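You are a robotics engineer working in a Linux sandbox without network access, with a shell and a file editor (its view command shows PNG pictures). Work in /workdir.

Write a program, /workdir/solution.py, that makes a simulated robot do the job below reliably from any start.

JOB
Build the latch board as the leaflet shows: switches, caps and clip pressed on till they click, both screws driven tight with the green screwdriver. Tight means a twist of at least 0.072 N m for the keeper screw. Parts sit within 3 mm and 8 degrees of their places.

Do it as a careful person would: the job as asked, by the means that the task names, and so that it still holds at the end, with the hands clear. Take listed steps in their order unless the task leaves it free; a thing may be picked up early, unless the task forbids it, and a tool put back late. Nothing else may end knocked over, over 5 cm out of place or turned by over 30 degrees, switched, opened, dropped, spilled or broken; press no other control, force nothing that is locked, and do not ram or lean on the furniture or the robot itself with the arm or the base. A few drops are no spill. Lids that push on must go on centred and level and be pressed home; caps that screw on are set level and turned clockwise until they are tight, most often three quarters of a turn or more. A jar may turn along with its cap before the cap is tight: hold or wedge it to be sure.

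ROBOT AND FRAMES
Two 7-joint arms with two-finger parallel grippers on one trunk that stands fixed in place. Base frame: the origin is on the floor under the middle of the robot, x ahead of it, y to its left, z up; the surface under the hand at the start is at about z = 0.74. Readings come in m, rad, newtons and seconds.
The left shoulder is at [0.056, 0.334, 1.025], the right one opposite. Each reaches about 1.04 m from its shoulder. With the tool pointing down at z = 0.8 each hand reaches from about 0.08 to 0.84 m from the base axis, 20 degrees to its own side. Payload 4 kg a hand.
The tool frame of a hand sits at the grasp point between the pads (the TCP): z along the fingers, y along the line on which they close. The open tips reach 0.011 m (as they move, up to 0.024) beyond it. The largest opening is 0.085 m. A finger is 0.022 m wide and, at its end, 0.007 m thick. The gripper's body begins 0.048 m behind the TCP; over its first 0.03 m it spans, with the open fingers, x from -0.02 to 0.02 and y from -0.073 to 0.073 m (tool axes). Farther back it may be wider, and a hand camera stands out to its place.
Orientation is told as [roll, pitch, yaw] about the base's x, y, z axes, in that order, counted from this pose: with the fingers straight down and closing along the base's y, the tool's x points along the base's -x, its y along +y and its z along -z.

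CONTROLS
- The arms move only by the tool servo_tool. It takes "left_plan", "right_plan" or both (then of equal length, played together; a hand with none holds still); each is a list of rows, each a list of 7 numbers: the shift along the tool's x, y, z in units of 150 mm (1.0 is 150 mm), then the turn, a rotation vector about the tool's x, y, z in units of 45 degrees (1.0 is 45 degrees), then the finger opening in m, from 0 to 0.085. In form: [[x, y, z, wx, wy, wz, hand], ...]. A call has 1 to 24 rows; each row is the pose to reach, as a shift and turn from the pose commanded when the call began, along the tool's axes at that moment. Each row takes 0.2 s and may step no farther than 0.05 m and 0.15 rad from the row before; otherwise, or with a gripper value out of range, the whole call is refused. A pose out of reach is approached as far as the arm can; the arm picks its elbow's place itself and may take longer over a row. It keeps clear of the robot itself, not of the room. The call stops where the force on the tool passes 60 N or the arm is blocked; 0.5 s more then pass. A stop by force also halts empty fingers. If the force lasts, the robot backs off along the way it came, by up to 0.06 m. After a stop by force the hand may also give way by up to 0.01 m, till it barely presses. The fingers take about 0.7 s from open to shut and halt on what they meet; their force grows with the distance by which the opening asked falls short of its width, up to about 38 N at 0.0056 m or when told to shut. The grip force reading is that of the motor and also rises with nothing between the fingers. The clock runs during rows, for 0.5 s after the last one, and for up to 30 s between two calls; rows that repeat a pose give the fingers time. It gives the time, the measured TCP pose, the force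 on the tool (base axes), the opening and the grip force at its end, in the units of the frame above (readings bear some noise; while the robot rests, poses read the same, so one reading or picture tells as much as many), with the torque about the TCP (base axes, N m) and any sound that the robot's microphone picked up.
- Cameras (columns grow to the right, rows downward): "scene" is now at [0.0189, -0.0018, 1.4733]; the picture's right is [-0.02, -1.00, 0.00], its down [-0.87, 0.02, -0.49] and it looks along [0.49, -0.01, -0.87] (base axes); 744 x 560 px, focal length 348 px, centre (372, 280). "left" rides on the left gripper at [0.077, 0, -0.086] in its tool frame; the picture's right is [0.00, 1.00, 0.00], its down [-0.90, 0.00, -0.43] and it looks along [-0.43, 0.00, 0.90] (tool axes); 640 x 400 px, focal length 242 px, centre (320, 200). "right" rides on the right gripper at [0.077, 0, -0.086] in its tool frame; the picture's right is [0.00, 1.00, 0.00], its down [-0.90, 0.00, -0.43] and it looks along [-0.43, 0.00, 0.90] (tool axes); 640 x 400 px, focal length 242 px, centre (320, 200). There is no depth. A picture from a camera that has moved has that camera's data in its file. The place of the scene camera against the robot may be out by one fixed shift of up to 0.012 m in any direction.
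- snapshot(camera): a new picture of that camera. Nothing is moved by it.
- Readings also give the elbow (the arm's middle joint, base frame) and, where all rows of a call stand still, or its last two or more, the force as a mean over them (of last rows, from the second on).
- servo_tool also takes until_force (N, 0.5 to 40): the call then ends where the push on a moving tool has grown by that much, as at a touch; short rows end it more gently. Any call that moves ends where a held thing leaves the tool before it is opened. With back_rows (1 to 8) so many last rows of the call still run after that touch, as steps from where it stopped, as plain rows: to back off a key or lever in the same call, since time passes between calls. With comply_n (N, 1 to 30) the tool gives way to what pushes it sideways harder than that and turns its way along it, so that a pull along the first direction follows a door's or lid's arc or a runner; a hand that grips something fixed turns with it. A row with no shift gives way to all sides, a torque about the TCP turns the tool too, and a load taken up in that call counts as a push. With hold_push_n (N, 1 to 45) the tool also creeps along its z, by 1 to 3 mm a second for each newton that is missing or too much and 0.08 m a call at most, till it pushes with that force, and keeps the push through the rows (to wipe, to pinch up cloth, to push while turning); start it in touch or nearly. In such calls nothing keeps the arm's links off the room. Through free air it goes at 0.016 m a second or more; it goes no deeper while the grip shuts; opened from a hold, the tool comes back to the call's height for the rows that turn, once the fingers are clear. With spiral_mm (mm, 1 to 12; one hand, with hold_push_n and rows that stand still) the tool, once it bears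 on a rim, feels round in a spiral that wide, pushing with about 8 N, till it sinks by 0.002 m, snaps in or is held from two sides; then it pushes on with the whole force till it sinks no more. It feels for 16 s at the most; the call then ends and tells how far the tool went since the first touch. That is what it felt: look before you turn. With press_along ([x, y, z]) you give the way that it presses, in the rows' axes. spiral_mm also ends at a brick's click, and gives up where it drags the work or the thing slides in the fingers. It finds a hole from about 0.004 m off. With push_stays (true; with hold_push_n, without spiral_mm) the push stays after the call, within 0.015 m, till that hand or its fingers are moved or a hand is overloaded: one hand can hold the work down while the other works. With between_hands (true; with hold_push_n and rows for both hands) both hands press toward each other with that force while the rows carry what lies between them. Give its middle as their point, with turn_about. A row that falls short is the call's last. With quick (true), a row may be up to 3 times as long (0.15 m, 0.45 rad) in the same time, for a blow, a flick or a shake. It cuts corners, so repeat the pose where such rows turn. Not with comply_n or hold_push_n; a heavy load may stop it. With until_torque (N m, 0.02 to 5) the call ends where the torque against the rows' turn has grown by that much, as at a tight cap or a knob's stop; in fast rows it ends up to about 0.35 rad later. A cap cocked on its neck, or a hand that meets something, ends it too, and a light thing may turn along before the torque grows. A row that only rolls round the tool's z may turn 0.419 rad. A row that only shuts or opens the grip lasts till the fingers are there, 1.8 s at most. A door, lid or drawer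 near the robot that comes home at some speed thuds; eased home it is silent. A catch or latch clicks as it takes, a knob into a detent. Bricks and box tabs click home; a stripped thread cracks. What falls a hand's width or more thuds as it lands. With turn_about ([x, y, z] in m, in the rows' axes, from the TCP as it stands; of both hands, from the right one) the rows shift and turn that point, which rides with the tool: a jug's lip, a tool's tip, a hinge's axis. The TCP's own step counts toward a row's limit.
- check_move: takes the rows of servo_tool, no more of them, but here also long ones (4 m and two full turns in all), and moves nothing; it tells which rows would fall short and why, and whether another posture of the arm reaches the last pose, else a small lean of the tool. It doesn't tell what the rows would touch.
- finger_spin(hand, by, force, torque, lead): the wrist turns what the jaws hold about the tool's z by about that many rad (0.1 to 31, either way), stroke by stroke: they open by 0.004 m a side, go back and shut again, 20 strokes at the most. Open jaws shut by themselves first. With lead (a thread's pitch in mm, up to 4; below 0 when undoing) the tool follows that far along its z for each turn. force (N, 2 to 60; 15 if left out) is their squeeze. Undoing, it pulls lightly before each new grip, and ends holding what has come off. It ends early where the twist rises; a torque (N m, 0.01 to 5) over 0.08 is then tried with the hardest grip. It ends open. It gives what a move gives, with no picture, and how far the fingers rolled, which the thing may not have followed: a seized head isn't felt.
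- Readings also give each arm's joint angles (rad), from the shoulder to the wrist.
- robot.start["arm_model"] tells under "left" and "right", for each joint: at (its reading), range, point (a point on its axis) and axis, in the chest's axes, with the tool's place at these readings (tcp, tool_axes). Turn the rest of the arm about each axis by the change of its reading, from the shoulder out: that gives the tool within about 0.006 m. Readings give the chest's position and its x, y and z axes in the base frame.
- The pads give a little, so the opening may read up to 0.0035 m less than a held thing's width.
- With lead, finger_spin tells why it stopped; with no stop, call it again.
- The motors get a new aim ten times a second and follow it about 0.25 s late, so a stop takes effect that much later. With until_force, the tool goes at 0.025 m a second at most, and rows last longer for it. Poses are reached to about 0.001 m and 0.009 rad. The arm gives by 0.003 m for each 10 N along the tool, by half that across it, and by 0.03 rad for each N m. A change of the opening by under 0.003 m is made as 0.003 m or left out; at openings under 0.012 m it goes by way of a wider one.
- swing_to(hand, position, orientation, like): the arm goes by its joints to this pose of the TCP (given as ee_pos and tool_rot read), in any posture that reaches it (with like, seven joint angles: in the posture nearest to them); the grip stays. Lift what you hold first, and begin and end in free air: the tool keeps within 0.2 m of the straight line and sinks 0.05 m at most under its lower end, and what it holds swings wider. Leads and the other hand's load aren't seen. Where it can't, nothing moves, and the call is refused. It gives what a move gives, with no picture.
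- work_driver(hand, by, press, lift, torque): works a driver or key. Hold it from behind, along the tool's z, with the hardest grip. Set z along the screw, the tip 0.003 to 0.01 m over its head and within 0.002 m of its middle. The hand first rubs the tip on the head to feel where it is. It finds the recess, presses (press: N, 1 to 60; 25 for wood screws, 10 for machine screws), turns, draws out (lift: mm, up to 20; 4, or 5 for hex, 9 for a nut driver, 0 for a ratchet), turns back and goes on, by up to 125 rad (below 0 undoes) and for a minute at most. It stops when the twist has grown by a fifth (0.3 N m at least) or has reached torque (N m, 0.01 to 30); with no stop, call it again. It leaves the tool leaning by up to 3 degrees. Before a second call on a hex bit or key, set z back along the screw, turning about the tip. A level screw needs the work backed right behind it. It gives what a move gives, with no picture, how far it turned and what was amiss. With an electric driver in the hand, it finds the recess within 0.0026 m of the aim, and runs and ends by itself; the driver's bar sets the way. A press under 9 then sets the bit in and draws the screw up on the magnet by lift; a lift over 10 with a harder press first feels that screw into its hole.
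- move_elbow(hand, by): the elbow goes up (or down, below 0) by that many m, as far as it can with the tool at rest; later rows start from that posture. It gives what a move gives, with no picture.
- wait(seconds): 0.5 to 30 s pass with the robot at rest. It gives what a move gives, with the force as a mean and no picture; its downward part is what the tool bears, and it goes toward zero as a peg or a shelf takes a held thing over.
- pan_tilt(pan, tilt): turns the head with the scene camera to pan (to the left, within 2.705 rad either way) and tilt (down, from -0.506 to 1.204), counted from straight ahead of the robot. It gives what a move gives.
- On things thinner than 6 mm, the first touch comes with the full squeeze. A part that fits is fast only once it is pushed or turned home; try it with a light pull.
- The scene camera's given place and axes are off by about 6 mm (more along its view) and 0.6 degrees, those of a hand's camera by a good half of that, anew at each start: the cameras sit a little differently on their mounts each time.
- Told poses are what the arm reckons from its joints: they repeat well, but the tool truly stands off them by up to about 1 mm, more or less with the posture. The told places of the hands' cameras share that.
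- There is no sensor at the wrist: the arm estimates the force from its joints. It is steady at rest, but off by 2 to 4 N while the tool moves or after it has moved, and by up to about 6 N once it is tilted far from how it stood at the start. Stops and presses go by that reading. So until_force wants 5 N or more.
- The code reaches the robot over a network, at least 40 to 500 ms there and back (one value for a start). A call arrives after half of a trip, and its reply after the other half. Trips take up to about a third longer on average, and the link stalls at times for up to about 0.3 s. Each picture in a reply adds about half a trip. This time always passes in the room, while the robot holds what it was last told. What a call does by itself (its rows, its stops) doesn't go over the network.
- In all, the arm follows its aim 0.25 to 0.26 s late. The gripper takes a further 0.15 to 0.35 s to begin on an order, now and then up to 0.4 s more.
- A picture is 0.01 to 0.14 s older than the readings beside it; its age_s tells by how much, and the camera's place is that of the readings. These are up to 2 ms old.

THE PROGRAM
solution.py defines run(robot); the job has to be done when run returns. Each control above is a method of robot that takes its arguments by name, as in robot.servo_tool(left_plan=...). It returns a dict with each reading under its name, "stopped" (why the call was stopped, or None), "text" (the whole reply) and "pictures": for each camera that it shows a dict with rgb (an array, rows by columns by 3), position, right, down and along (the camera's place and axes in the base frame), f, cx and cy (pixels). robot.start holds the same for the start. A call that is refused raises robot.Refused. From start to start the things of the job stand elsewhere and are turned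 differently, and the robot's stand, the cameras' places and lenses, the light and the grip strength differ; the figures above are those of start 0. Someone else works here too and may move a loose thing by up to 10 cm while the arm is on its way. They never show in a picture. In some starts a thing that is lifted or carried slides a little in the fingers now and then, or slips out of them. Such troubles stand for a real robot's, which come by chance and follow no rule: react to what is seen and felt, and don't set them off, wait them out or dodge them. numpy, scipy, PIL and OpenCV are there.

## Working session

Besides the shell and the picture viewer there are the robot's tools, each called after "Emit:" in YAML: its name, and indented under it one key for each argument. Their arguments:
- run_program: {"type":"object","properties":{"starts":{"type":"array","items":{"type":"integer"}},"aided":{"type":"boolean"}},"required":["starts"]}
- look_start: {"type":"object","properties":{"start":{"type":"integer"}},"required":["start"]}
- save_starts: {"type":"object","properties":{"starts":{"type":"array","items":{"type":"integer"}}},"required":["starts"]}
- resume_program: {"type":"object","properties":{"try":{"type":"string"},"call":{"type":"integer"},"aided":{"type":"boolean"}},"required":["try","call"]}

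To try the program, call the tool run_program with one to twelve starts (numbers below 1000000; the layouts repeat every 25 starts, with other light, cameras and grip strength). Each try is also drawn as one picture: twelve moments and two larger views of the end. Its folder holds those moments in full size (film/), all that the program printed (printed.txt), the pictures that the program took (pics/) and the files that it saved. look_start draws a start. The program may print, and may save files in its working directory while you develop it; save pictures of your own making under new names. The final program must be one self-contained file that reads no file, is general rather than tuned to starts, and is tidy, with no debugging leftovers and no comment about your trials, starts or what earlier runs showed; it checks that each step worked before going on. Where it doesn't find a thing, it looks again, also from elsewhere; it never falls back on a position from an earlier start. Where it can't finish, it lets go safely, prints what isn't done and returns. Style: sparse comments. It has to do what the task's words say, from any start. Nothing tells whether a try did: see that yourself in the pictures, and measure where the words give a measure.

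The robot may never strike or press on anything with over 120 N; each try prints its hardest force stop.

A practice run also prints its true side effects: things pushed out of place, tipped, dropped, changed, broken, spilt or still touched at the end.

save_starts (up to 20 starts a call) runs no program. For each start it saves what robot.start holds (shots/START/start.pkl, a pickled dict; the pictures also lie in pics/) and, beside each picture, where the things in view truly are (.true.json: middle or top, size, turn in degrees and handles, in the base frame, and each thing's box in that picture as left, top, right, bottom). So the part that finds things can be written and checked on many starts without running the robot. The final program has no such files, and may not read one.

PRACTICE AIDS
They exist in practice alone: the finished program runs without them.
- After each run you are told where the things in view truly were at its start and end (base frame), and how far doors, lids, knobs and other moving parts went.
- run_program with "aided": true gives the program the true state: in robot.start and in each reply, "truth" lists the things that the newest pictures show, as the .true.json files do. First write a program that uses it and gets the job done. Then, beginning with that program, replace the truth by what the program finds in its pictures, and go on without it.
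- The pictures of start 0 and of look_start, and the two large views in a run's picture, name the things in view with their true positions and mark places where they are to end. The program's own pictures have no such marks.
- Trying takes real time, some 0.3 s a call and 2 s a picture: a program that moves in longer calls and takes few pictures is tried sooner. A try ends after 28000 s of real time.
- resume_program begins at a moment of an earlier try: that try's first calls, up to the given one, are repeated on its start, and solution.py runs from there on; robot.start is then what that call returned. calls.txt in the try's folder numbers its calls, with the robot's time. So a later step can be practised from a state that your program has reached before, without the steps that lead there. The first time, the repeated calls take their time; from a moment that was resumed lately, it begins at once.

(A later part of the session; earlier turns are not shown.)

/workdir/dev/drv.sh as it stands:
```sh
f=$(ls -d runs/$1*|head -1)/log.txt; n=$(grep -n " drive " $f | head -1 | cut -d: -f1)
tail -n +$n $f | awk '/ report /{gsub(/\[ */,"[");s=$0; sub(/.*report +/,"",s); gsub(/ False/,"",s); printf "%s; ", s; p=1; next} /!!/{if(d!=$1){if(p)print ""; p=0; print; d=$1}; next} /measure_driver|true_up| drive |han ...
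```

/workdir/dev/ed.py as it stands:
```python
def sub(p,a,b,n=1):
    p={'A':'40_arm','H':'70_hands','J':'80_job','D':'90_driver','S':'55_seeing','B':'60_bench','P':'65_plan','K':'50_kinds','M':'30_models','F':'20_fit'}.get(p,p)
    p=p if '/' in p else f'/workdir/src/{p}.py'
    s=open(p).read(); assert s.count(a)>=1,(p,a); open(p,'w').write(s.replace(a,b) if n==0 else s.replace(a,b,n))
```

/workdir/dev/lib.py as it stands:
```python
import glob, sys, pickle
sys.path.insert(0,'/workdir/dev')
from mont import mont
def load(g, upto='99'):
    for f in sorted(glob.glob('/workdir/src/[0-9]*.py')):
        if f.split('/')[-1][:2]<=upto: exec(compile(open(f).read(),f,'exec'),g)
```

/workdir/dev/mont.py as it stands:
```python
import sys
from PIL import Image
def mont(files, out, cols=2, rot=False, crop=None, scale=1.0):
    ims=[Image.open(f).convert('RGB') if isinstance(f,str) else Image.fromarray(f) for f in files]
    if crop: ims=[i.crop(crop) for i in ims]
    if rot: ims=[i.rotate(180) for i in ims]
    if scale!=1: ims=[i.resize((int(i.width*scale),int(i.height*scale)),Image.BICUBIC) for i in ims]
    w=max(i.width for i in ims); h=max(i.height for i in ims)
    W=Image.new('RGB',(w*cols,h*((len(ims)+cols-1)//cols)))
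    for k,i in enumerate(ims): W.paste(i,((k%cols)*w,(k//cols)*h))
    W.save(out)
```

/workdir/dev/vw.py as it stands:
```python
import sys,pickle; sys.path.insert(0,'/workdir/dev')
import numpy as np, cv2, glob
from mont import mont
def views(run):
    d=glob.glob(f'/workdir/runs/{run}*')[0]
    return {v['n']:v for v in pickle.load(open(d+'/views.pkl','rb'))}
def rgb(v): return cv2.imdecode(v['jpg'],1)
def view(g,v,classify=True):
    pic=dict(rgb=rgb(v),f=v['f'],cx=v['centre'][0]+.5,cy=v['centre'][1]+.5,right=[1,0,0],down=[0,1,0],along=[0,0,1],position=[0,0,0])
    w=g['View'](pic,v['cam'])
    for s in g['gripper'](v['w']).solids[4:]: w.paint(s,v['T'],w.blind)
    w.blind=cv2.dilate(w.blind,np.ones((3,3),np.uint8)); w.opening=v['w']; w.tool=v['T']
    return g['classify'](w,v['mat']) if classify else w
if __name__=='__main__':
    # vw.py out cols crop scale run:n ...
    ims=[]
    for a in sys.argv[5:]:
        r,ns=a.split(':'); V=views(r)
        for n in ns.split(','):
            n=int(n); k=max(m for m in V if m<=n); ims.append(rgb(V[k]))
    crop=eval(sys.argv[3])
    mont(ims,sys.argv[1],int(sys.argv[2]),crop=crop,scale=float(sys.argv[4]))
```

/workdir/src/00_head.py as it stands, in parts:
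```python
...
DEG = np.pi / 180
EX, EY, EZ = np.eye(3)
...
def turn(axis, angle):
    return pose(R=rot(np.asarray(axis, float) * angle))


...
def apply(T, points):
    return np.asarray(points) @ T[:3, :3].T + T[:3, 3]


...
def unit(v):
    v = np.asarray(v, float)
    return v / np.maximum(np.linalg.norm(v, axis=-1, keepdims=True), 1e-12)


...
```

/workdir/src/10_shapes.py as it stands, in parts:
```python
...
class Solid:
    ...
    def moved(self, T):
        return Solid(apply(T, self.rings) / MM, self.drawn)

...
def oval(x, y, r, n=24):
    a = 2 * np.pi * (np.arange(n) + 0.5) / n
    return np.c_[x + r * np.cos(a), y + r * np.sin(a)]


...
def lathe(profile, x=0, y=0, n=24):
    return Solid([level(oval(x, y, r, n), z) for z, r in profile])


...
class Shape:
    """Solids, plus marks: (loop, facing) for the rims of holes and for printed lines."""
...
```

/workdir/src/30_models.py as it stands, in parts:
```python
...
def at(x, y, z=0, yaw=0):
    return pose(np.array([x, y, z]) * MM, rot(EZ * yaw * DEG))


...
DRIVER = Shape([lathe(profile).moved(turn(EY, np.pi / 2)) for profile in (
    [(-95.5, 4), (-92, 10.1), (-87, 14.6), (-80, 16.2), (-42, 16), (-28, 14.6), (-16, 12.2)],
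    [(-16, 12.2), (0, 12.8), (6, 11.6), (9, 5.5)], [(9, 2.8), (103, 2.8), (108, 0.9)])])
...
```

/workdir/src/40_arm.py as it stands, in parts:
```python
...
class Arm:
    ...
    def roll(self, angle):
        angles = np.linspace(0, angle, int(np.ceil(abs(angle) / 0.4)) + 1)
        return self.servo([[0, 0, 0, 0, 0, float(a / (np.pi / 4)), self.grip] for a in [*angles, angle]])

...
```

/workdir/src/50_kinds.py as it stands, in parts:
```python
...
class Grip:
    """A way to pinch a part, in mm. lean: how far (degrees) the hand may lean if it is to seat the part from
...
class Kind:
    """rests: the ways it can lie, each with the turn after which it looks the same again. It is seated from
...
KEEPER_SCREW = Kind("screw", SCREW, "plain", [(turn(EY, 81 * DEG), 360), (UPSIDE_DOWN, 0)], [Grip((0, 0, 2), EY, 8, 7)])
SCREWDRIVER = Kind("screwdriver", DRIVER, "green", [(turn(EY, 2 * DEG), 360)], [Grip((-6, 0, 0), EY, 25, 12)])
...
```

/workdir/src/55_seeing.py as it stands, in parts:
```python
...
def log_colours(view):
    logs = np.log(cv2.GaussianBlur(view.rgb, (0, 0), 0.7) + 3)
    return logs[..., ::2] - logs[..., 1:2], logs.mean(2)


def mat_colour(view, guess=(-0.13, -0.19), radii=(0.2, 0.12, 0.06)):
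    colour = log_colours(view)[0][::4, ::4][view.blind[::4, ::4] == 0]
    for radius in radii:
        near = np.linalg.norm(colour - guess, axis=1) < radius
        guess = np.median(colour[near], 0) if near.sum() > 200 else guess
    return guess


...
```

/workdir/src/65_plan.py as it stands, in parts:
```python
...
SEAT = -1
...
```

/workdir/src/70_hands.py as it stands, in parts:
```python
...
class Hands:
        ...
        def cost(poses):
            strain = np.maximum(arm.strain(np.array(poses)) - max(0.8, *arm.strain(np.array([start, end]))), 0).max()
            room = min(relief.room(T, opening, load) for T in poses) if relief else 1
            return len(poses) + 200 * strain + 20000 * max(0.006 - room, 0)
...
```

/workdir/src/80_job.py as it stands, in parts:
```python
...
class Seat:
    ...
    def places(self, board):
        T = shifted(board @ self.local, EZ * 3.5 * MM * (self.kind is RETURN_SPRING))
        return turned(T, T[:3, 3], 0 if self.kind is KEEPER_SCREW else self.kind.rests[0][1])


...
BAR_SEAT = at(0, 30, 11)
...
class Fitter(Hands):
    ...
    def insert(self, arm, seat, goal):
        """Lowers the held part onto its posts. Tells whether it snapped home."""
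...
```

```bash
cd /workdir && for s in 4 7 1; do echo "== $s"; bash dev/drv.sh 024_start$s 70 300; done; cat dev/y2.py; cat dev/scr.py
```

```text
== 4
 397 738 drive <screw -94,30>
 400 747 pick <screwdriver r0 [ 494.4 -172.2] yaw98 s0.82> <T R w25/37 lean12 roll0 st0.0 ->-1 g[ 0.5 0. 12.2]>
 405 754 hand_over R
 410 767 = measure_driver found 0.544 tip [111.2 -1.3 0.3] d[-1.9 -1.4 5.5] r[ 0. -1.4 -0.5]
 416 777 = measure_driver found 0.581 tip [ -0.8 2.6 159.3] d[-0.4 3. 1.8] r[-1.2 -0. -0. ]
 422 786 = true_up found 0.458 tip [ -1.2 2.3 161.5] d[-0.4 -0.3 2.3] r[ 0.5 -0.5 0. ]
 425 796 !! drive Dropped the screwdriver slipped out
 434 822 drive <screw -94,30>
 467 897 pick <screwdriver r0 [376.8 -67.9] yaw-13 s0.81> <T R w25/37 lean12 roll0 st0.0 ->-1 g[ 0.5 0. 12.2]>
 472 904 hand_over R
 476 913 = measure_driver found 0.492 tip [113.4 -0. -1.2] d[ 0.3 -0.1 4.8] r[ 0. -2.2 -0. ]
 482 924 = measure_driver found 0.539 tip [ 0. 3.4 158.6] d[-0.3 3.6 0.9] r[-1.2 0.1 0. ]
 487 933 !! true_up Dropped the screwdriver slipped out
 489 941 regroup R
 496 962 drive <screw -94,30>
 500 975 pick <screwdriver r0 [494.4 -27.7] yaw-107 s0.70> <T R w25/37 lean12 roll0 st0.7 ->-1 g[ 0.5 0. 12.2]>
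 505 982 hand_over R
 509 992 = measure_driver found 0.337 tip [117.6 0.1 -1.6] d[ 4.6 -0. 8.5] r[-0.1 -4. -0.2]
 515 1003 = measure_driver found 0.453 tip [ 3.3 2.8 160.5] d[3.1 3.2 2.4] r[-1. 1.2 0. ]
 521 1012 = true_up found 0.478 tip [ 2.8 2.2 159.9] d[-0.5 -0.5 -0.7] r[ 0.3 -0.6 0. ]
1 [0.1 0.1 -1.1]; 2 [-1. 1.2 -5.3]; 3 [-0.7 1.2 -5.9]; 4 [1. 0.1 -3.6]; 5 [-0.2 2.2 -6.2]; 6 [2.1 1.3 -4.7]; 
 571 1158 !! drive Trouble the screw does not follow the screwdriver
 571 1158 drive <screw -94,30>
 580 1178 = true_up found 0.515 tip [ 2. -0.1 158.6] d[-0.8 -2.4 -1.2] r[ 0.7 -0.5 0. ]
1 [0.1 -0.3 -7.4]; 2 [0.2 0.1 -8.2]; 3 [0.1 0.8 -7.9] True; 
 606 1254 withdraw L <screw -94,30>
 609 1261 drive <screw 94,30>
 609 1261 hand_over L
 614 1272 = measure_driver found 0.509 tip [ 2. 0.4 158.7] d[0.1 0.5 0.1] r[-0.3 -0. -0. ]
 620 1283 = measure_driver found 0.525 tip [109.9 -1.5 8.7] d[-4. -1.2 6.8] r[ 0.1 -2.3 -0.5]
 620 1283 lay_down R [ 494.6 -178.8 754.4][-1.7 1.5 99. ] 0
 631 1312 pick <screwdriver r0 [ 495.9 -174.5] yaw98 s0.77> <T L w25/37 lean12 roll0 st0.5 ->-1 g[ 0.5 0. 12.2]>
 636 1319 hand_over L
 640 1328 = measure_driver found 0.551 tip [119.2 0.3 -2.6] d[ 2.6 -0.1 0.9] r[ 0.1 -1.6 0.1]
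 646 1339 = measure_driver found 0.53 tip [ -0.9 -1. 158.9] d[-1. -1.4 0.5] r[ 0.6 -0.7 -0. ]
 652 1348 = true_up found 0.519 tip [ -1.3 -1.9 159.1] d[-0.4 -0.9 0.2] r[0.2 0.1 0. ]
1 [2.5 0.2 -4.3]; 2 [1.9 0.1 -6.9]; 3 [2.4 -0.5 -6.3]; 4 [2.5 -0.2 -7.9]; 5 [2.7 0. -8.3]; 6 [2. -0.4 -9.2]; 
 703 1496 !! drive Trouble the tip went down beside the screw
 703 1496 drive <screw 94,30>
 713 1518 = true_up found 0.542 tip [ -1.7 -0.2 156.7] d[-0.4 1.7 -2.4] r[-0.5 -0.2 -0. ]
1 [0.6 -0.2 -7.5]; 2 [0.3 0.1 -8.1]; 3 [-0.1 -0.8 -8.3] True; 
 738 1593 withdraw R <screw 94,30>
 741 1600 return_driver 
 741 1600 hand_over R
 746 1610 = measure_driver found 0.501 tip [ -1.3 0.2 156.7] d[0.4 0.3 0. ] r[-0.1 0. 0. ]
 752 1621 = measure_driver found 0.5 tip [108.7 -0.4 12.5] d[-5.6 -0.1 10.7] r[-0. -3.4 -0.3]
 752 1621 lay_down L [ 494.6 -178.8 754.4][-1.7 1.5 99. ] 0
 754 1629 !! lay_down Dropped the screwdriver slipped out
 763 1654 return_driver 
 810 1758 regroup R
 830 1817 !! find Trouble no screwdriver was found
 830 1817 return_driver 
 893 1968 !! find Trouble no screwdriver was found
 893 1968 return_driver 
 945 2088 !! find Trouble no screwdriver was found
 945 2088 return_driver 
 993 2191 !! find Trouble no screwdriver was found
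 993 2191 return_driver 
1038 2281 !! find Trouble no screwdriver was found
1038 2281 return_driver 
1084 2376 !! find Trouble no screwdriver was found
1084 2376 return_driver 
1127 2466 !! find Trouble no screwdriver was found
== 7
 384 764 drive <screw -94,30>
 387 773 pick <screwdriver r0 [ 528.8 -108.6] yaw92 s0.76> <T R w25/37 lean12 roll0 st0.0 ->-1 g[ 0.5 0. 12.2]>
 391 781 !! pick Dropped the screwdriver slipped out
 393 784 drive <screw -94,30>
 395 788 pick <screwdriver r0 [ 522.8 -103.5] yaw93 s0.85> <T R w25/37 lean12 roll0 st0.0 ->-1 g[ 0.5 0. 12.2]>
 400 796 hand_over R
 405 809 = measure_driver found 0.577 tip [110. -0.1 0.6] d[-1.1 -0.4 3.4] r[ 0. -0.7 -0.2]
 411 820 = measure_driver found 0.573 tip [ -1.5 2.4 159.5] d[0.1 2.7 1.3] r[-0.9 -0. -0. ]
 417 831 = true_up found 0.535 tip [ -2.2 2.8 159.1] d[-0.6 0.3 -0.4] r[-0.2 -0. -0. ]
1 [-0.1 0.2 -0.8]; 2 [-0.2 0.6 -1.2]; 3 [-0.2 0.8 -1.8]; 4 [-0.4 0.8 -2.4]; 5 [-0.2 0.6 -3. ]; 6 [-0. 0.7 -3.5]; 7 [-0.5 0.9 -4.3]; 8 [-0.9 0.5 -4.9]; 9 [2.1 -0.6 -4.6] True; 
 485 1036 withdraw L <screw -94,30>
 488 1043 drive <screw 94,30>
 488 1043 hand_over L
 493 1055 = measure_driver found 0.642 tip [ -2.4 1.2 158.5] d[-0.3 -1.6 -0.6] r[ 0.5 -0.3 -0. ]
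 499 1067 = measure_driver found 0.566 tip [113.5 -1.3 6.8] d[-0. -0.7 4.8] r[ 0.1 -1.8 -0.1]
 499 1067 lay_down R [ 529.6 -120. 754.4][-1.6 1.6 91. ] 0
 510 1098 pick <screwdriver r0 [ 532.7 -112.4] yaw91 s0.82> <T L w25/37 lean12 roll0 st0.1 ->-1 g[ 0.5 0. 12.2]>
 515 1106 hand_over L
 516 1108 !! hand_over Dropped the screwdriver slipped out
 520 1121 drive <screw 94,30>
 524 1134 pick <screwdriver r0 [487.9 -27.8] yaw91 s0.82> <T L w25/37 lean12 roll0 st0.3 ->-1 g[ 0.5 0. 12.2]>
 529 1142 hand_over L
 533 1150 = measure_driver found 0.46 tip [111.2 0.4 -4. ] d[-0.7 0.3 3.9] r[-0. -1.1 0.1]
 539 1162 = measure_driver found 0.619 tip [ 0.4 -1. 158.1] d[ 0.3 -0.7 -0.1] r[0.3 0.1 0. ]
 545 1172 = true_up found 0.487 tip [ 0.1 -1.6 158.3] d[-0.3 -0.6 0.2] r[ 0.1 0.1 -0. ]
1 [1. -0.3 -1.2]; 2 [1.5 -2.3 -3.9]; 3 [5.6 -2.3 -1.7]; 4 [1.9 0.6 -5.3]; 5 [2.2 0.6 -6.1]; 6 [1.8 -0. -6.5]; 7 [1.9 0.1 -7.4]; 8 [5.7 0.5 -4.3]; 
 608 1379 !! drive Trouble the screw does not follow the screwdriver
 608 1379 drive <screw 94,30>
 618 1403 = true_up found 0.493 tip [ 0.3 -0.4 156.6] d[ 0.3 1.3 -1.7] r[-0.6 0.2 0. ]
1 [0.1 -0.3 -6.3]; 2 [0.2 -0.1 -7.2]; 3 [-0.8 0.9 -7.3]; 4 [0.6 0.1 -7.7]; 5 [-0.3 0.3 -7.7] True; 
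 657 1516 withdraw R <screw 94,30>
 660 1523 return_driver 
 660 1523 hand_over R
 666 1538 = measure_driver found 0.597 tip [ -0.1 0.2 156.3] d[-0.4 0.6 -0.4] r[-0. -0.3 0. ]
 672 1550 = measure_driver found 0.438 tip [111.3 0.2 3.7] d[-2.7 0.1 1.6] r[ 0. -0.5 0. ]
 672 1550 lay_down L [ 529.6 -120. 754.4][-1.6 1.6 91. ] 0
== 1
 440 807 drive <screw -94,30>
 444 819 pick <screwdriver r0 [ 477.1 -255. ] yaw96 s0.80> <T L w25/37 lean12 roll0 st0.5 ->-1 g[ 0.5 0. 12.2]>
 449 825 hand_over L
 453 835 = measure_driver found 0.476 tip [114.3 -0.1 -2.7] d[-0.7 -0.4 4.4] r[ 0.1 -1.1 -0.1]
 459 845 = measure_driver found 0.59 tip [ -1.2 -0.3 161. ] d[ 0.3 -0.8 2.9] r[ 0.2 -0.1 0. ]
 465 854 = true_up found 0.46 tip [ -1.4 -0.9 161.2] d[-0.1 -0.6 0.2] r[ 0.4 -0.1 0. ]
1 [1.1 0.2 -3.4]; 2 [1.2 0.3 -4. ]; 3 [0.7 0.2 -4.5]; 4 [1.3 -0.1 -5.1]; 5 [1.3 0. -5.6]; 6 [1.2 0.1 -6.3]; 7 [1.1 0.2 -7.1]; 8 [0.9 -0.3 -7.5]; 9 [0.5 0.1 -7.7] True; 
 532 1049 withdraw R <screw -94,30>
 535 1056 drive <screw 94,30>
 544 1075 = true_up found 0.407 tip [ -1.8 -0.4 160.9] d[-0.4 0.6 -0.3] r[-0.4 -0.5 0. ]
1 [1.2 0.1 -6.7]; 2 [0.6 0.1 -7.5]; 3 [2. 2.1 -9. ]; 4 [1.8 -1.2 -6.6]; 
 579 1177 !! drive Trouble the screw does not follow the screwdriver
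 579 1177 drive <screw 94,30>
 589 1198 = true_up found 0.338 tip [ -0.2 -0.8 159.2] d[ 1.5 -0.4 -1.7] r[-0.3 1.3 -0. ]
1 [1.4 -1.5 -5.6]; 2 [1.7 0.9 -9.1]; 3 [0.2 -1.9 -6.8]; 4 [1.3 0.8 -9.4]; 
 626 1305 !! drive Trouble the tip went down beside the screw
 626 1305 drive <screw 94,30>
 636 1327 = true_up found 0.426 tip [ 0.8 0.6 155. ] d[ 1. 1.4 -4.2] r[-0.5 0.3 -0. ]
1 [-0.2 -0.2 -6.2] True; 
 648 1360 withdraw R <screw 94,30>
 651 1366 return_driver 
 651 1366 hand_over R
 656 1378 = measure_driver found 0.589 tip [ 0.2 0.8 155.1] d[-0.6 0.2 0.2] r[ 0.2 -0.7 -0. ]
 662 1388 = measure_driver found 0.444 tip [112.2 0.1 2. ] d[-2.5 0.3 0.7] r[ 0. -0. 0.1]
 662 1388 lay_down L [413.8 0. 754.4][0. 2. 0.] 0
 673 1416 pick <screwdriver r0 [420.9 4.3] yaw-1 s0.86> <T R w25/37 lean7 roll0 st0.0 ->-1 g[ 0. 0. 12.1]>
 677 1422 lay_down R [ 477. -261.5 754.4][-1.7 1.5 96.6] 0


def run(robot):
    np.set_printoptions(precision=1,suppress=True)
    link=Link(robot); a=Arm(link,'right'); a.grip=0.0
    P=pose(np.array([674.1,-55.4,787.2])*MM,rot(np.array([-80.5,-79.9,-60.6])*DEG))
    def st(tag,r=None):
        link.call('snapshot',camera='right')
        b=[(x['name'][7:],x['centre'],x['tilt']) for x in link.readings['truth'] if 'keeper' in x['name'] and x['centre'][2]>0.755]
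        print(tag,(a.T[:3,3]-P[:3,3])*1000,'F',a.reading('wrist_force'),b,r and r['stopped'] and r['stopped'][:12])
    a.through(shifted(P,EZ*0.014),rest=2); st('over')
    for z in (0.011,0.009,0.007,0.005):
        r=a.through(shifted(P,EZ*z),step=MM,rest=2); st(z,r)
import sys; sys.path.insert(0,'/workdir/dev')
from vw import *
for run in sys.argv[1:]:
    V=views(run); last={}; out=[]
    for n in sorted(V):
        tr=V[n]['truth'] or []
        for x in tr:
            if 'keeper screw' in x['name'] and x['centre'][2]>0.758 and x['centre'][2]<0.775:
                k=round(x['centre'][1],1); s=(round(x['centre'][2]*1000),x['tilt'])
                if last.get(k)!=s: out.append(f"{n}:y{x['centre'][1]*1000:.0f} z{s[0]} t{s[1]}"); last[k]=s
    print(run,'; '.join(out))
```

```bash
cd /workdir && python - <<'E'
import sys; sys.path.insert(0,'dev')
from vw import *
V=views('024_start4'); print([n for n in V if 420<n<470 or 750<n<790])
for n in (757,760,763):
    k=max(m for m in V if m<=n); print(k,[t for t in V[k]['truth'] if 'driver' in t['name']])
import pickle
s=pickle.load(open('shots/0/start.pkl','rb')) if __import__('os').path.exists('shots/0/start.pkl') else None
print(s and s['arm_model']['left']['range'])
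E
python dev/vw.py /tmp/a.png 2 None 1 024_start4:757,760,763,428,431,545
```

```text
[422, 429, 432, 434, 437, 440, 442, 444, 446, 448, 450, 452, 455, 457, 459, 461, 463, 465, 467, 751, 752, 758, 761, 763, 765, 768, 771, 774, 777, 780, 782, 784, 786, 788]
752 [{'name': 'green screwdriver', 'centre': [0.475, 0.004, 0.886], 'size': [0.204, 0.034, 0.031], 'yaw': 95.0, 'tilt': 80, 'foot_top_z': [0.8, 0.971], 'handles': [[0.479, -0.036, 0.925]]}]
758 [{'name': 'green screwdriver', 'centre': [0.544, -0.075, 0.748], 'size': [0.204, 0.034, 0.031], 'yaw': 111.0, 'tilt': 157, 'foot_top_z': [0.716, 0.78], 'handles': [[0.565, -0.127, 0.755]]}]
763 [{'name': 'green screwdriver', 'centre': [0.544, -0.075, 0.748], 'size': [0.204, 0.034, 0.031], 'yaw': 111.0, 'tilt': 157, 'foot_top_z': [0.716, 0.78], 'handles': [[0.565, -0.127, 0.755]]}]
[[-3.05433, 3.05433], [-2.19911, 2.19911], [-3.05433, 3.05433], [0.03491, 2.53073], [-3.05433, 3.05433], [-2.04204, 2.04204], [-3.05433, 3.05433]]
```

View /tmp/a.png

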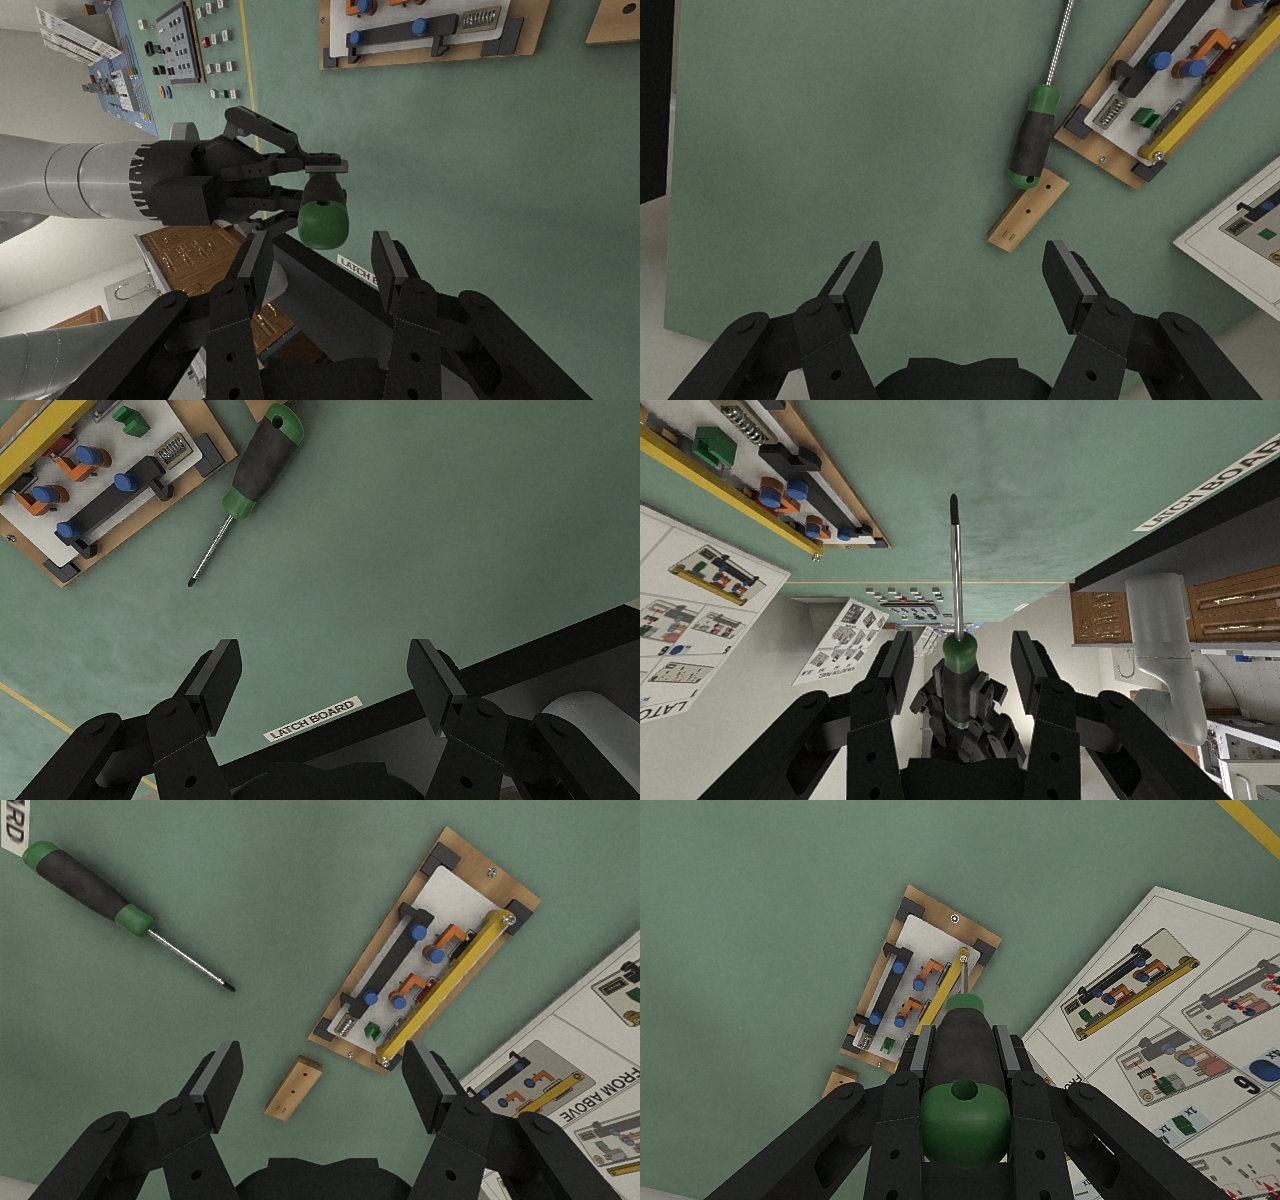

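```bash
cd /workdir && for d in runs/019* runs/020* runs/021* runs/024*; do echo "$d picks $(grep -c ' pick <' $d/log.txt) slid $(grep -c 'slid in' $d/log.txt)"; grep -B3 -m40 "left the tool" $d/log.txt | grep -E "left the tool" | cut -c1-200; done; grep -h "trouble" runs/02[014]*/printed.txt | sort | uniq -c
```

```text
runs/019_start0 picks 0 slid 0
 114    197    . l 14  [615.9 129.5 812.4] F [ 0.5 -0.6  0.5] Mz0.00 w17.2 stopped in row 10 (left hand): the held thing left the tool
runs/019_start3 picks 0 slid 0
runs/020_start0 picks 0 slid 0
runs/020_start2 picks 0 slid 0
runs/020_start3 picks 0 slid 0
 434    816     . r 24  [454.9  -7.2 878.1] F [ 1.3 -0.7  2.1] Mz-0.06 w0.0 stopped in row 21 (right hand): the held thing left the tool
runs/020_start5 picks 0 slid 0
runs/021_start0 picks 0 slid 0
runs/021_start4 picks 0 slid 0
runs/021_start6 picks 0 slid 0
runs/021_start7 picks 0 slid 0
runs/024_start1 picks 0 slid 0
runs/024_start4 picks 0 slid 0
 375    688     . l 17  [483.1   6.2 818.3] F [ 0.7 -1.7  1.2] Mz-0.09 w0.0 stopped in row 15 (left hand): the held thing left the tool
 425    796   . l 24  [527.2  55.9 933. ] F [-0.8  0.5  0.6] Mz0.06 w0.0 stopped in row 7 (left hand): the held thing left the tool
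 487    933     . l 9  [479.8  34.4 925.8] F [-0.2 -1.   0.8] Mz0.03 w0.0 stopped in row 8 (left hand): the held thing left the tool
 754   1629    . l 10  [ 493.2 -152.7  826.8] F [-1.  -0.6 -0.1] Mz0.01 w0.0 stopped in row 7 (left hand): the held thing left the tool
runs/024_start7 picks 0 slid 3
 391    781      . r 3  [ 529.3 -119.1  816.5] F [ 0.9  0.6 -1.5] Mz0.00 w0.0 stopped in row 3 (right hand): the held thing left the tool
 516   1108     . l 10  [479.7   4.1 903.7] F [-4.7  0.6 -0.1] Mz0.52 w0.0 stopped in row 9 (left hand): the held thing left the tool
      4     raise trouble
      7 trouble: no screwdriver was found
      8 trouble: servo_tool was refused: row 2 steps farther than a row can; nothing moved
      1 trouble: swing_to was refused: it found no way there; nothing moved
      1 trouble: the fingers did not close on the cam lever as they should
      1 trouble: the fingers met something beside the black switch
      1 trouble: the fingers met something beside the spring
      1 trouble: the latch slide slid in the fingers
      7 trouble: the left hand did not arrive: out of reach
      3 trouble: the screw did not come tight
      3 trouble: the screw did not find the bar's hole
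      3 trouble: the screw does not follow the screwdriver
      8 trouble: the screw lies where no grasp reaches it
      1 trouble: the screw slipped out
      1 trouble: the screw would not go onto its seat
     28 trouble: the screwdriver slid off the screw
      6 trouble: the screwdriver slipped out
      8 trouble: the second hand did not close on the screwdriver
      2 trouble: the tip went down beside the screw
```

```bash
cd /workdir && grep -h "measure_hold" runs/024*/log.txt runs/021*/log.txt | awk '{for(i=1;i<=NF;i++) if($i=="found") print $(i+1)}' | sort -n | awk '{a[NR]=$1} END{print NR; for(i=NR-14;i<=NR;i++) printf "%s ", a[i]}'; echo; sed -n 1,75p runs/024_start7/log.txt | cut -c1-210
```

```text
136
0.9 1.0 1.0 1.0 1.0 1.1 1.2 1.2 1.3 1.3 1.3 1.7 1.7 2.3 4.3 
   0      0  survey 
  42     66  install  <black switch -58,30>
  42     66   take  black switch ..
  42     66    = find (<black switch r0 [743.2 192.6] yaw66 s0.87>)
  42     66    = plan <T L w17/29 lean15 roll0 st0.2 ->-1 g[ 0.5  0.  22.9]>
  45     80     = track <black switch r0 [742.5 192.3] yaw64 s0.86>
  45     80    = approach <black switch r0 [742.5 192.3] yaw64 s0.86>
  45     80    pick  <black switch r0 [742.5 192.3] yaw64 s0.86> <T L w17/29 lean15 roll0 st0.1 ->-1 g[ 0.5  0.  22.9]>
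  47     84     . l 5 {'until_force': 6} [740.  190.3 765.5] F [-0.4 -0.4  1.1] Mz0.00 w28.8 stopped in row 5 (left hand): FORCE
  49     87   = take <T L w17/29 lean15 roll0 st0.1 ->-1 g[ 0.5  0.  22.9]>
  49     87   insert  L <black switch -58,30> [723.1  77.4 750.7][ -0.  -0. -90.]
  52     95      truth in hand [ 1.  -0.4 -0.7] tilt 0
  52     95    = measure_hold pic52 found 0.2 d[-0.2  0.  -0.1] r[-0.   0.1 -0.3]
  52     95    = measure_board (pic52) found 0.634 d[ 0.2 -0.4 -0.7] r[-0.  -0.  -0.1]
  54     98    . l 6 {'until_force': 6} [723.6  76.6 777.9] F [-0.8  0.8  1.1] Mz-0.01 w16.8 stopped in row 6 (left hand): FORCE
  54     98   = insert False
  57    102    = measure_board (pic57) found 0.639 d[0.7 0.2 0.1] r[-0. -0. -0.]
  57    102   = verify pic57 [ 0.4 -1.2  0. ] r[-0.3 -0.2 -0.1]
  57    102   press  <black switch -58,30>
  60    107     . l 6 {'until_force': 6} [724.9  72.7 787.6] F [-0.7 -0.5  0.2] Mz-0.08 w0.0 stopped in row 6 (left hand): FORCE
  60    107    = touch 0.00132
  61    110    . l 8 {'hold_push_n': 30} [725.2  72.5 785.9] F [-14.2   4.8  30.2] Mz0.02 w0.0 heard: snap
  63    111    = measure_board (pic63) found 0.627 d[-0.3 -0.1 -0.3] r[-0.  -0.   0.1]
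  63    111   = verify pic63 [ 0.  -0.7 -0.5] r[ 0.9  0.1 -0.7]
  63    111  install  <red switch 0,30>
  63    111   take  red switch ..
  63    111    = find (<red switch r0 [593.9 314.9] yaw-128 s0.84>)
  63    111    = plan <T L w17/29 lean25 roll0 st0.0 ->-1 g[-1.5  0.  24.2]>
  66    119     = track <red switch r0 [593.4 315.3] yaw-128 s0.87>
  66    119    = approach <red switch r0 [593.4 315.3] yaw-128 s0.95>
  66    119    pick  <red switch r0 [593.4 315.3] yaw-128 s0.95> <T L w17/29 lean25 roll0 st0.0 ->-1 g[-1.5  0.  24.2]>
  68    124     . l 5 {'until_force': 6} [598.2 319.1 765.8] F [-1.8 -1.8  1.8] Mz-0.03 w28.8 stopped in row 5 (left hand): FORCE
  70    127   = take <T L w17/29 lean25 roll0 st0.0 ->-1 g[-1.5  0.  24.2]>
  70    127   insert  L <red switch 0,30> [723.7  19.1 749.8][ -0.   -0.  -90.1]
  72    130      truth in hand [-0.1  0.7 -1. ] tilt 0
  72    130    = measure_hold pic72 found 0.4 d[0.2 0.1 0.4] r[ 0.   0.5 -0.2]
  72    130    = measure_board (pic72) found 0.708 d[-0.   0.2 -0.2] r[ 0. -0.  0.]
  74    134    . l 6 {'until_force': 6} [724.3  21.1 778.3] F [-2.6  2.3  0.9] Mz0.09 w16.8 stopped in row 6 (left hand): FORCE
  74    134   = insert False
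  77    137    = measure_board (pic77) found 0.656 d[-0.  -0.4 -0.1] r[ 0.  -0.   0.1]
  77    137   = verify pic77 [ 0.7  0.2 -0.1] r[ 0.3  0.1 -0.1]
  77    137   press  <red switch 0,30>
  80    142     . l 6 {'until_force': 6} [723.   19.  787.9] F [-1.8  0.9  1.5] Mz0.00 w0.0 stopped in row 5 (left hand): FORCE
  80    142    = touch 0.00182
  81    145    . l 8 {'hold_push_n': 30} [723.1  19.1 786.4] F [-14.3   8.1  30.3] Mz-0.09 w0.0 heard: snap
  83    146    = measure_board (pic83) found 0.674 d[-1.4  0.2  0. ] r[ 0.  -0.  -0.1]
  83    146   = verify pic83 [ 0.5 -0.1  0.1] r[-0.   0.1  0.6]
  83    146  install  <grey switch 58,30>
  83    146   take  grey switch ..
  83    146    = find (<grey switch r0 [830.7 104. ] yaw81 s0.81>)
  83    146    = plan <T R w17/25 lean46 roll-12 st0.6 ->0 g[-4.5  0.  25. ]>
  86    158     = track <grey switch r0 [828.5 105.8] yaw82 s0.88>
  86    158    = approach <grey switch r0 [828.5 105.8] yaw82 s0.91>
  86    158    pick  <grey switch r0 [828.5 105.8] yaw82 s0.91> <T R w17/25 lean46 roll-12 st0.6 ->0 g[-4.5  0.  25. ]>
  88    163     . r 6 {'until_force': 6} [821.3  95.3 766.6] F [1.5 1.6 3.9] Mz0.19 w25.2 
  91    166      truth in hand [ 2.   0.2 -0.8] tilt 9
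  91    166    = measure_hold pic91 found 0.8 d[ 0.8 -0.2  0.2] r[ 0.1  0.7 -0.5]
  91    166    lay_down  R [445.9  -3.7 740. ][  0.   0. 135.] 0
  93    172     . r 6 {'until_force': 6} [452.3  -9.4 765.7] F [1.4 1.7 0.3] Mz0.41 w17.2 stopped in row 6 (right hand): FORCE
  96    176    = find (<grey switch r0 [444.   0.] yaw135 s0.91>)
  96    176    = plan <T R w17/29 lean20 roll0 st0.0 ->-1 g[-4.   0.  22.5]>
  99    183     = track <grey switch r0 [444.9   0.1] yaw135 s1.02>
  99    183    = approach <grey switch r0 [444.9   0.1] yaw135 s1.04>
  99    183    pick  <grey switch r0 [444.9   0.1] yaw135 s1.04> <T R w17/29 lean20 roll0 st0.0 ->-1 g[-4.   0.  22.5]>
 101    188     . r 6 {'until_force': 6} [439.7   5.3 765.8] F [ 0.5 -0.7  1.1] Mz0.01 w29.6 stopped in row 6 (right hand): FORCE
 103    191   = take <T R w17/29 lean20 roll0 st0.0 ->-1 g[-4.   0.  22.5]>
 103    191   insert  R <grey switch 58,30> [722.2 -38.9 749.5][  0.   -0.  -90.1]
 105    196      truth in hand [ 0.3 -0.2 -1.3] tilt 0
 105    196    = measure_hold pic105 found 0.4 d[-0.5 -0.3 -0. ] r[ 0.   0.1 -0.5]
 105    196    = measure_board (pic105) found 0.77 d[ 0.1  0.8 -0.1] r[-0. -0. -0.]
 107    200    . r 6 {'until_force': 6} [723.5 -48.6 778. ] F [ 0.  -0.1  3.8] Mz0.11 w16.8 
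 107    200   = insert False
 110    203    = measure_board (pic110) found 0.774 d[1.1 0.8 0.8] r[ 0. -0. -0.]
 110    203   = verify pic110 [ 0.1 -0.3  0.2] r[-0.8  0.4 -2.3]
 110    203   press  <grey switch 58,30>
```

```bash
cd /workdir && python - <<'E'
import sys; sys.path.insert(0,'dev')
from ed import sub
sub('M','''DRIVER = Shape([lathe(profile).moved(turn(EY, np.pi / 2)) for profile in (
    [(-95.5, 4), (-92, 10.1), (-87, 14.6), (-80, 16.2), (-42, 16), (-28, 14.6), (-16, 12.2)],
    [(-16, 12.2), (0, 12.8), (6, 11.6), (9, 5.5)], [(9, 2.8), (103, 2.8), (108, 0.9)])])
''','''DRIVER = Shape([lathe(profile).moved(turn(EY, np.pi / 2)) for profile in (
    [(-95.5, 4), (-92, 10.1), (-87, 14.6), (-80, 16.2), (-42, 16), (-28, 14.6), (-16, 12.2)],
    [(-16, 12.2), (0, 12.8), (6, 11.6), (9, 5.5)], [(9, 2.8), (103, 2.8), (108, 0.9)])],
    band(-79, 16.3) + band(-18, 12.7) + band(92, 2.9))
''')
sub('M','''def board_shape():''','''def band(x, r):
    loop = np.c_[np.full(24, x), oval(0, 0, r)]
    return [(np.array([a, b]), unit((a + b) * [0, 1, 1])) for a, b in zip(loop, np.roll(loop, -1, 0))]


def board_shape():''')
sub('K','''SCREWDRIVER = Kind("screwdriver", DRIVER, "green", [(turn(EY, 2 * DEG), 360)], [Grip((-6, 0, 0), EY, 25, 12)])''',
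'''SCREWDRIVER = Kind("screwdriver", DRIVER, "green", [(turn(EY, 4 * DEG), 360)],
                   [Grip((-6, 0, 0), EY, 25, 12), Grip((-6, 0, 7), EY, 25)]
                   + [Grip((x, 0, z), EY, 32) for x in (-50, -70) for z in (0, 7)])''')
sub('P','''        if kind is SCREWDRIVER and R[0, 0] < 0:''','''        if kind is SCREWDRIVER and target == SEAT and R[0, 0] < 0:''')
sub('P','''            cost[:, [last not in (None, arm) for arm in arms]] = np.inf
''','''            cost[:, [last not in (None, arm) for arm in arms]] = np.inf
            if kind is KEEPER_SCREW:  # from beyond the bar's end, where the hand stays clear of the bar
                inward = unit(apply(bench.board, BAR_SEAT[:3, 3]) - seats[0][:3, 3])
                cost += np.where((places[SEAT][:, None, None] @ G)[..., :3, 2] @ inward > 0.6, 0, np.inf)
''')
sub('J','''BAR_SEAT = at(0, 30, 11)
''','')
sub('M','''BOARD = board_shape()''','''BAR_SEAT = at(0, 30, 11)
BOARD = board_shape()''')
E
cat > /tmp/t1.py <<'E'
import sys; sys.path.insert(0,'/workdir/dev')
from lib import load; from vw import *
load(globals())
V=views('024_start4'); V7=views('024_start7'); V1=views('024_start1'); V6=views('021_start6')
ims=[]
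for v in (V[758],V[429],V[432],V7[sorted(V7)[13]],V7[sorted(V7)[15]],V1[sorted(V1)[14]], V6[sorted(V6)[14]],V6[sorted(V6)[15]]):
    mat=v['mat'] if v['mat'] is not None else (-0.13,-0.19)
    v['mat']=mat
    w=view(globals(),v)
    c,b=log_colours(w); c=c-mat_colour(w,mat,(0.06,0.05))
    g=c@unit((-0.2,-0.3))
    im=w.rgb.copy()
    m=(g>0.17)&(c[...,0]<-0.05)
    im[m]=(255,0,255)
    im[(g<-0.08)&(w.shade<-0.2)&(w.blind==0)]=(0,0,255)
    ims.append(im.astype('u1'))
mont(ims,'/tmp/a.png',2,crop=None,scale=1)
E
OMP_NUM_THREADS=1 python /tmp/t1.py
```

```text
(no output)
```

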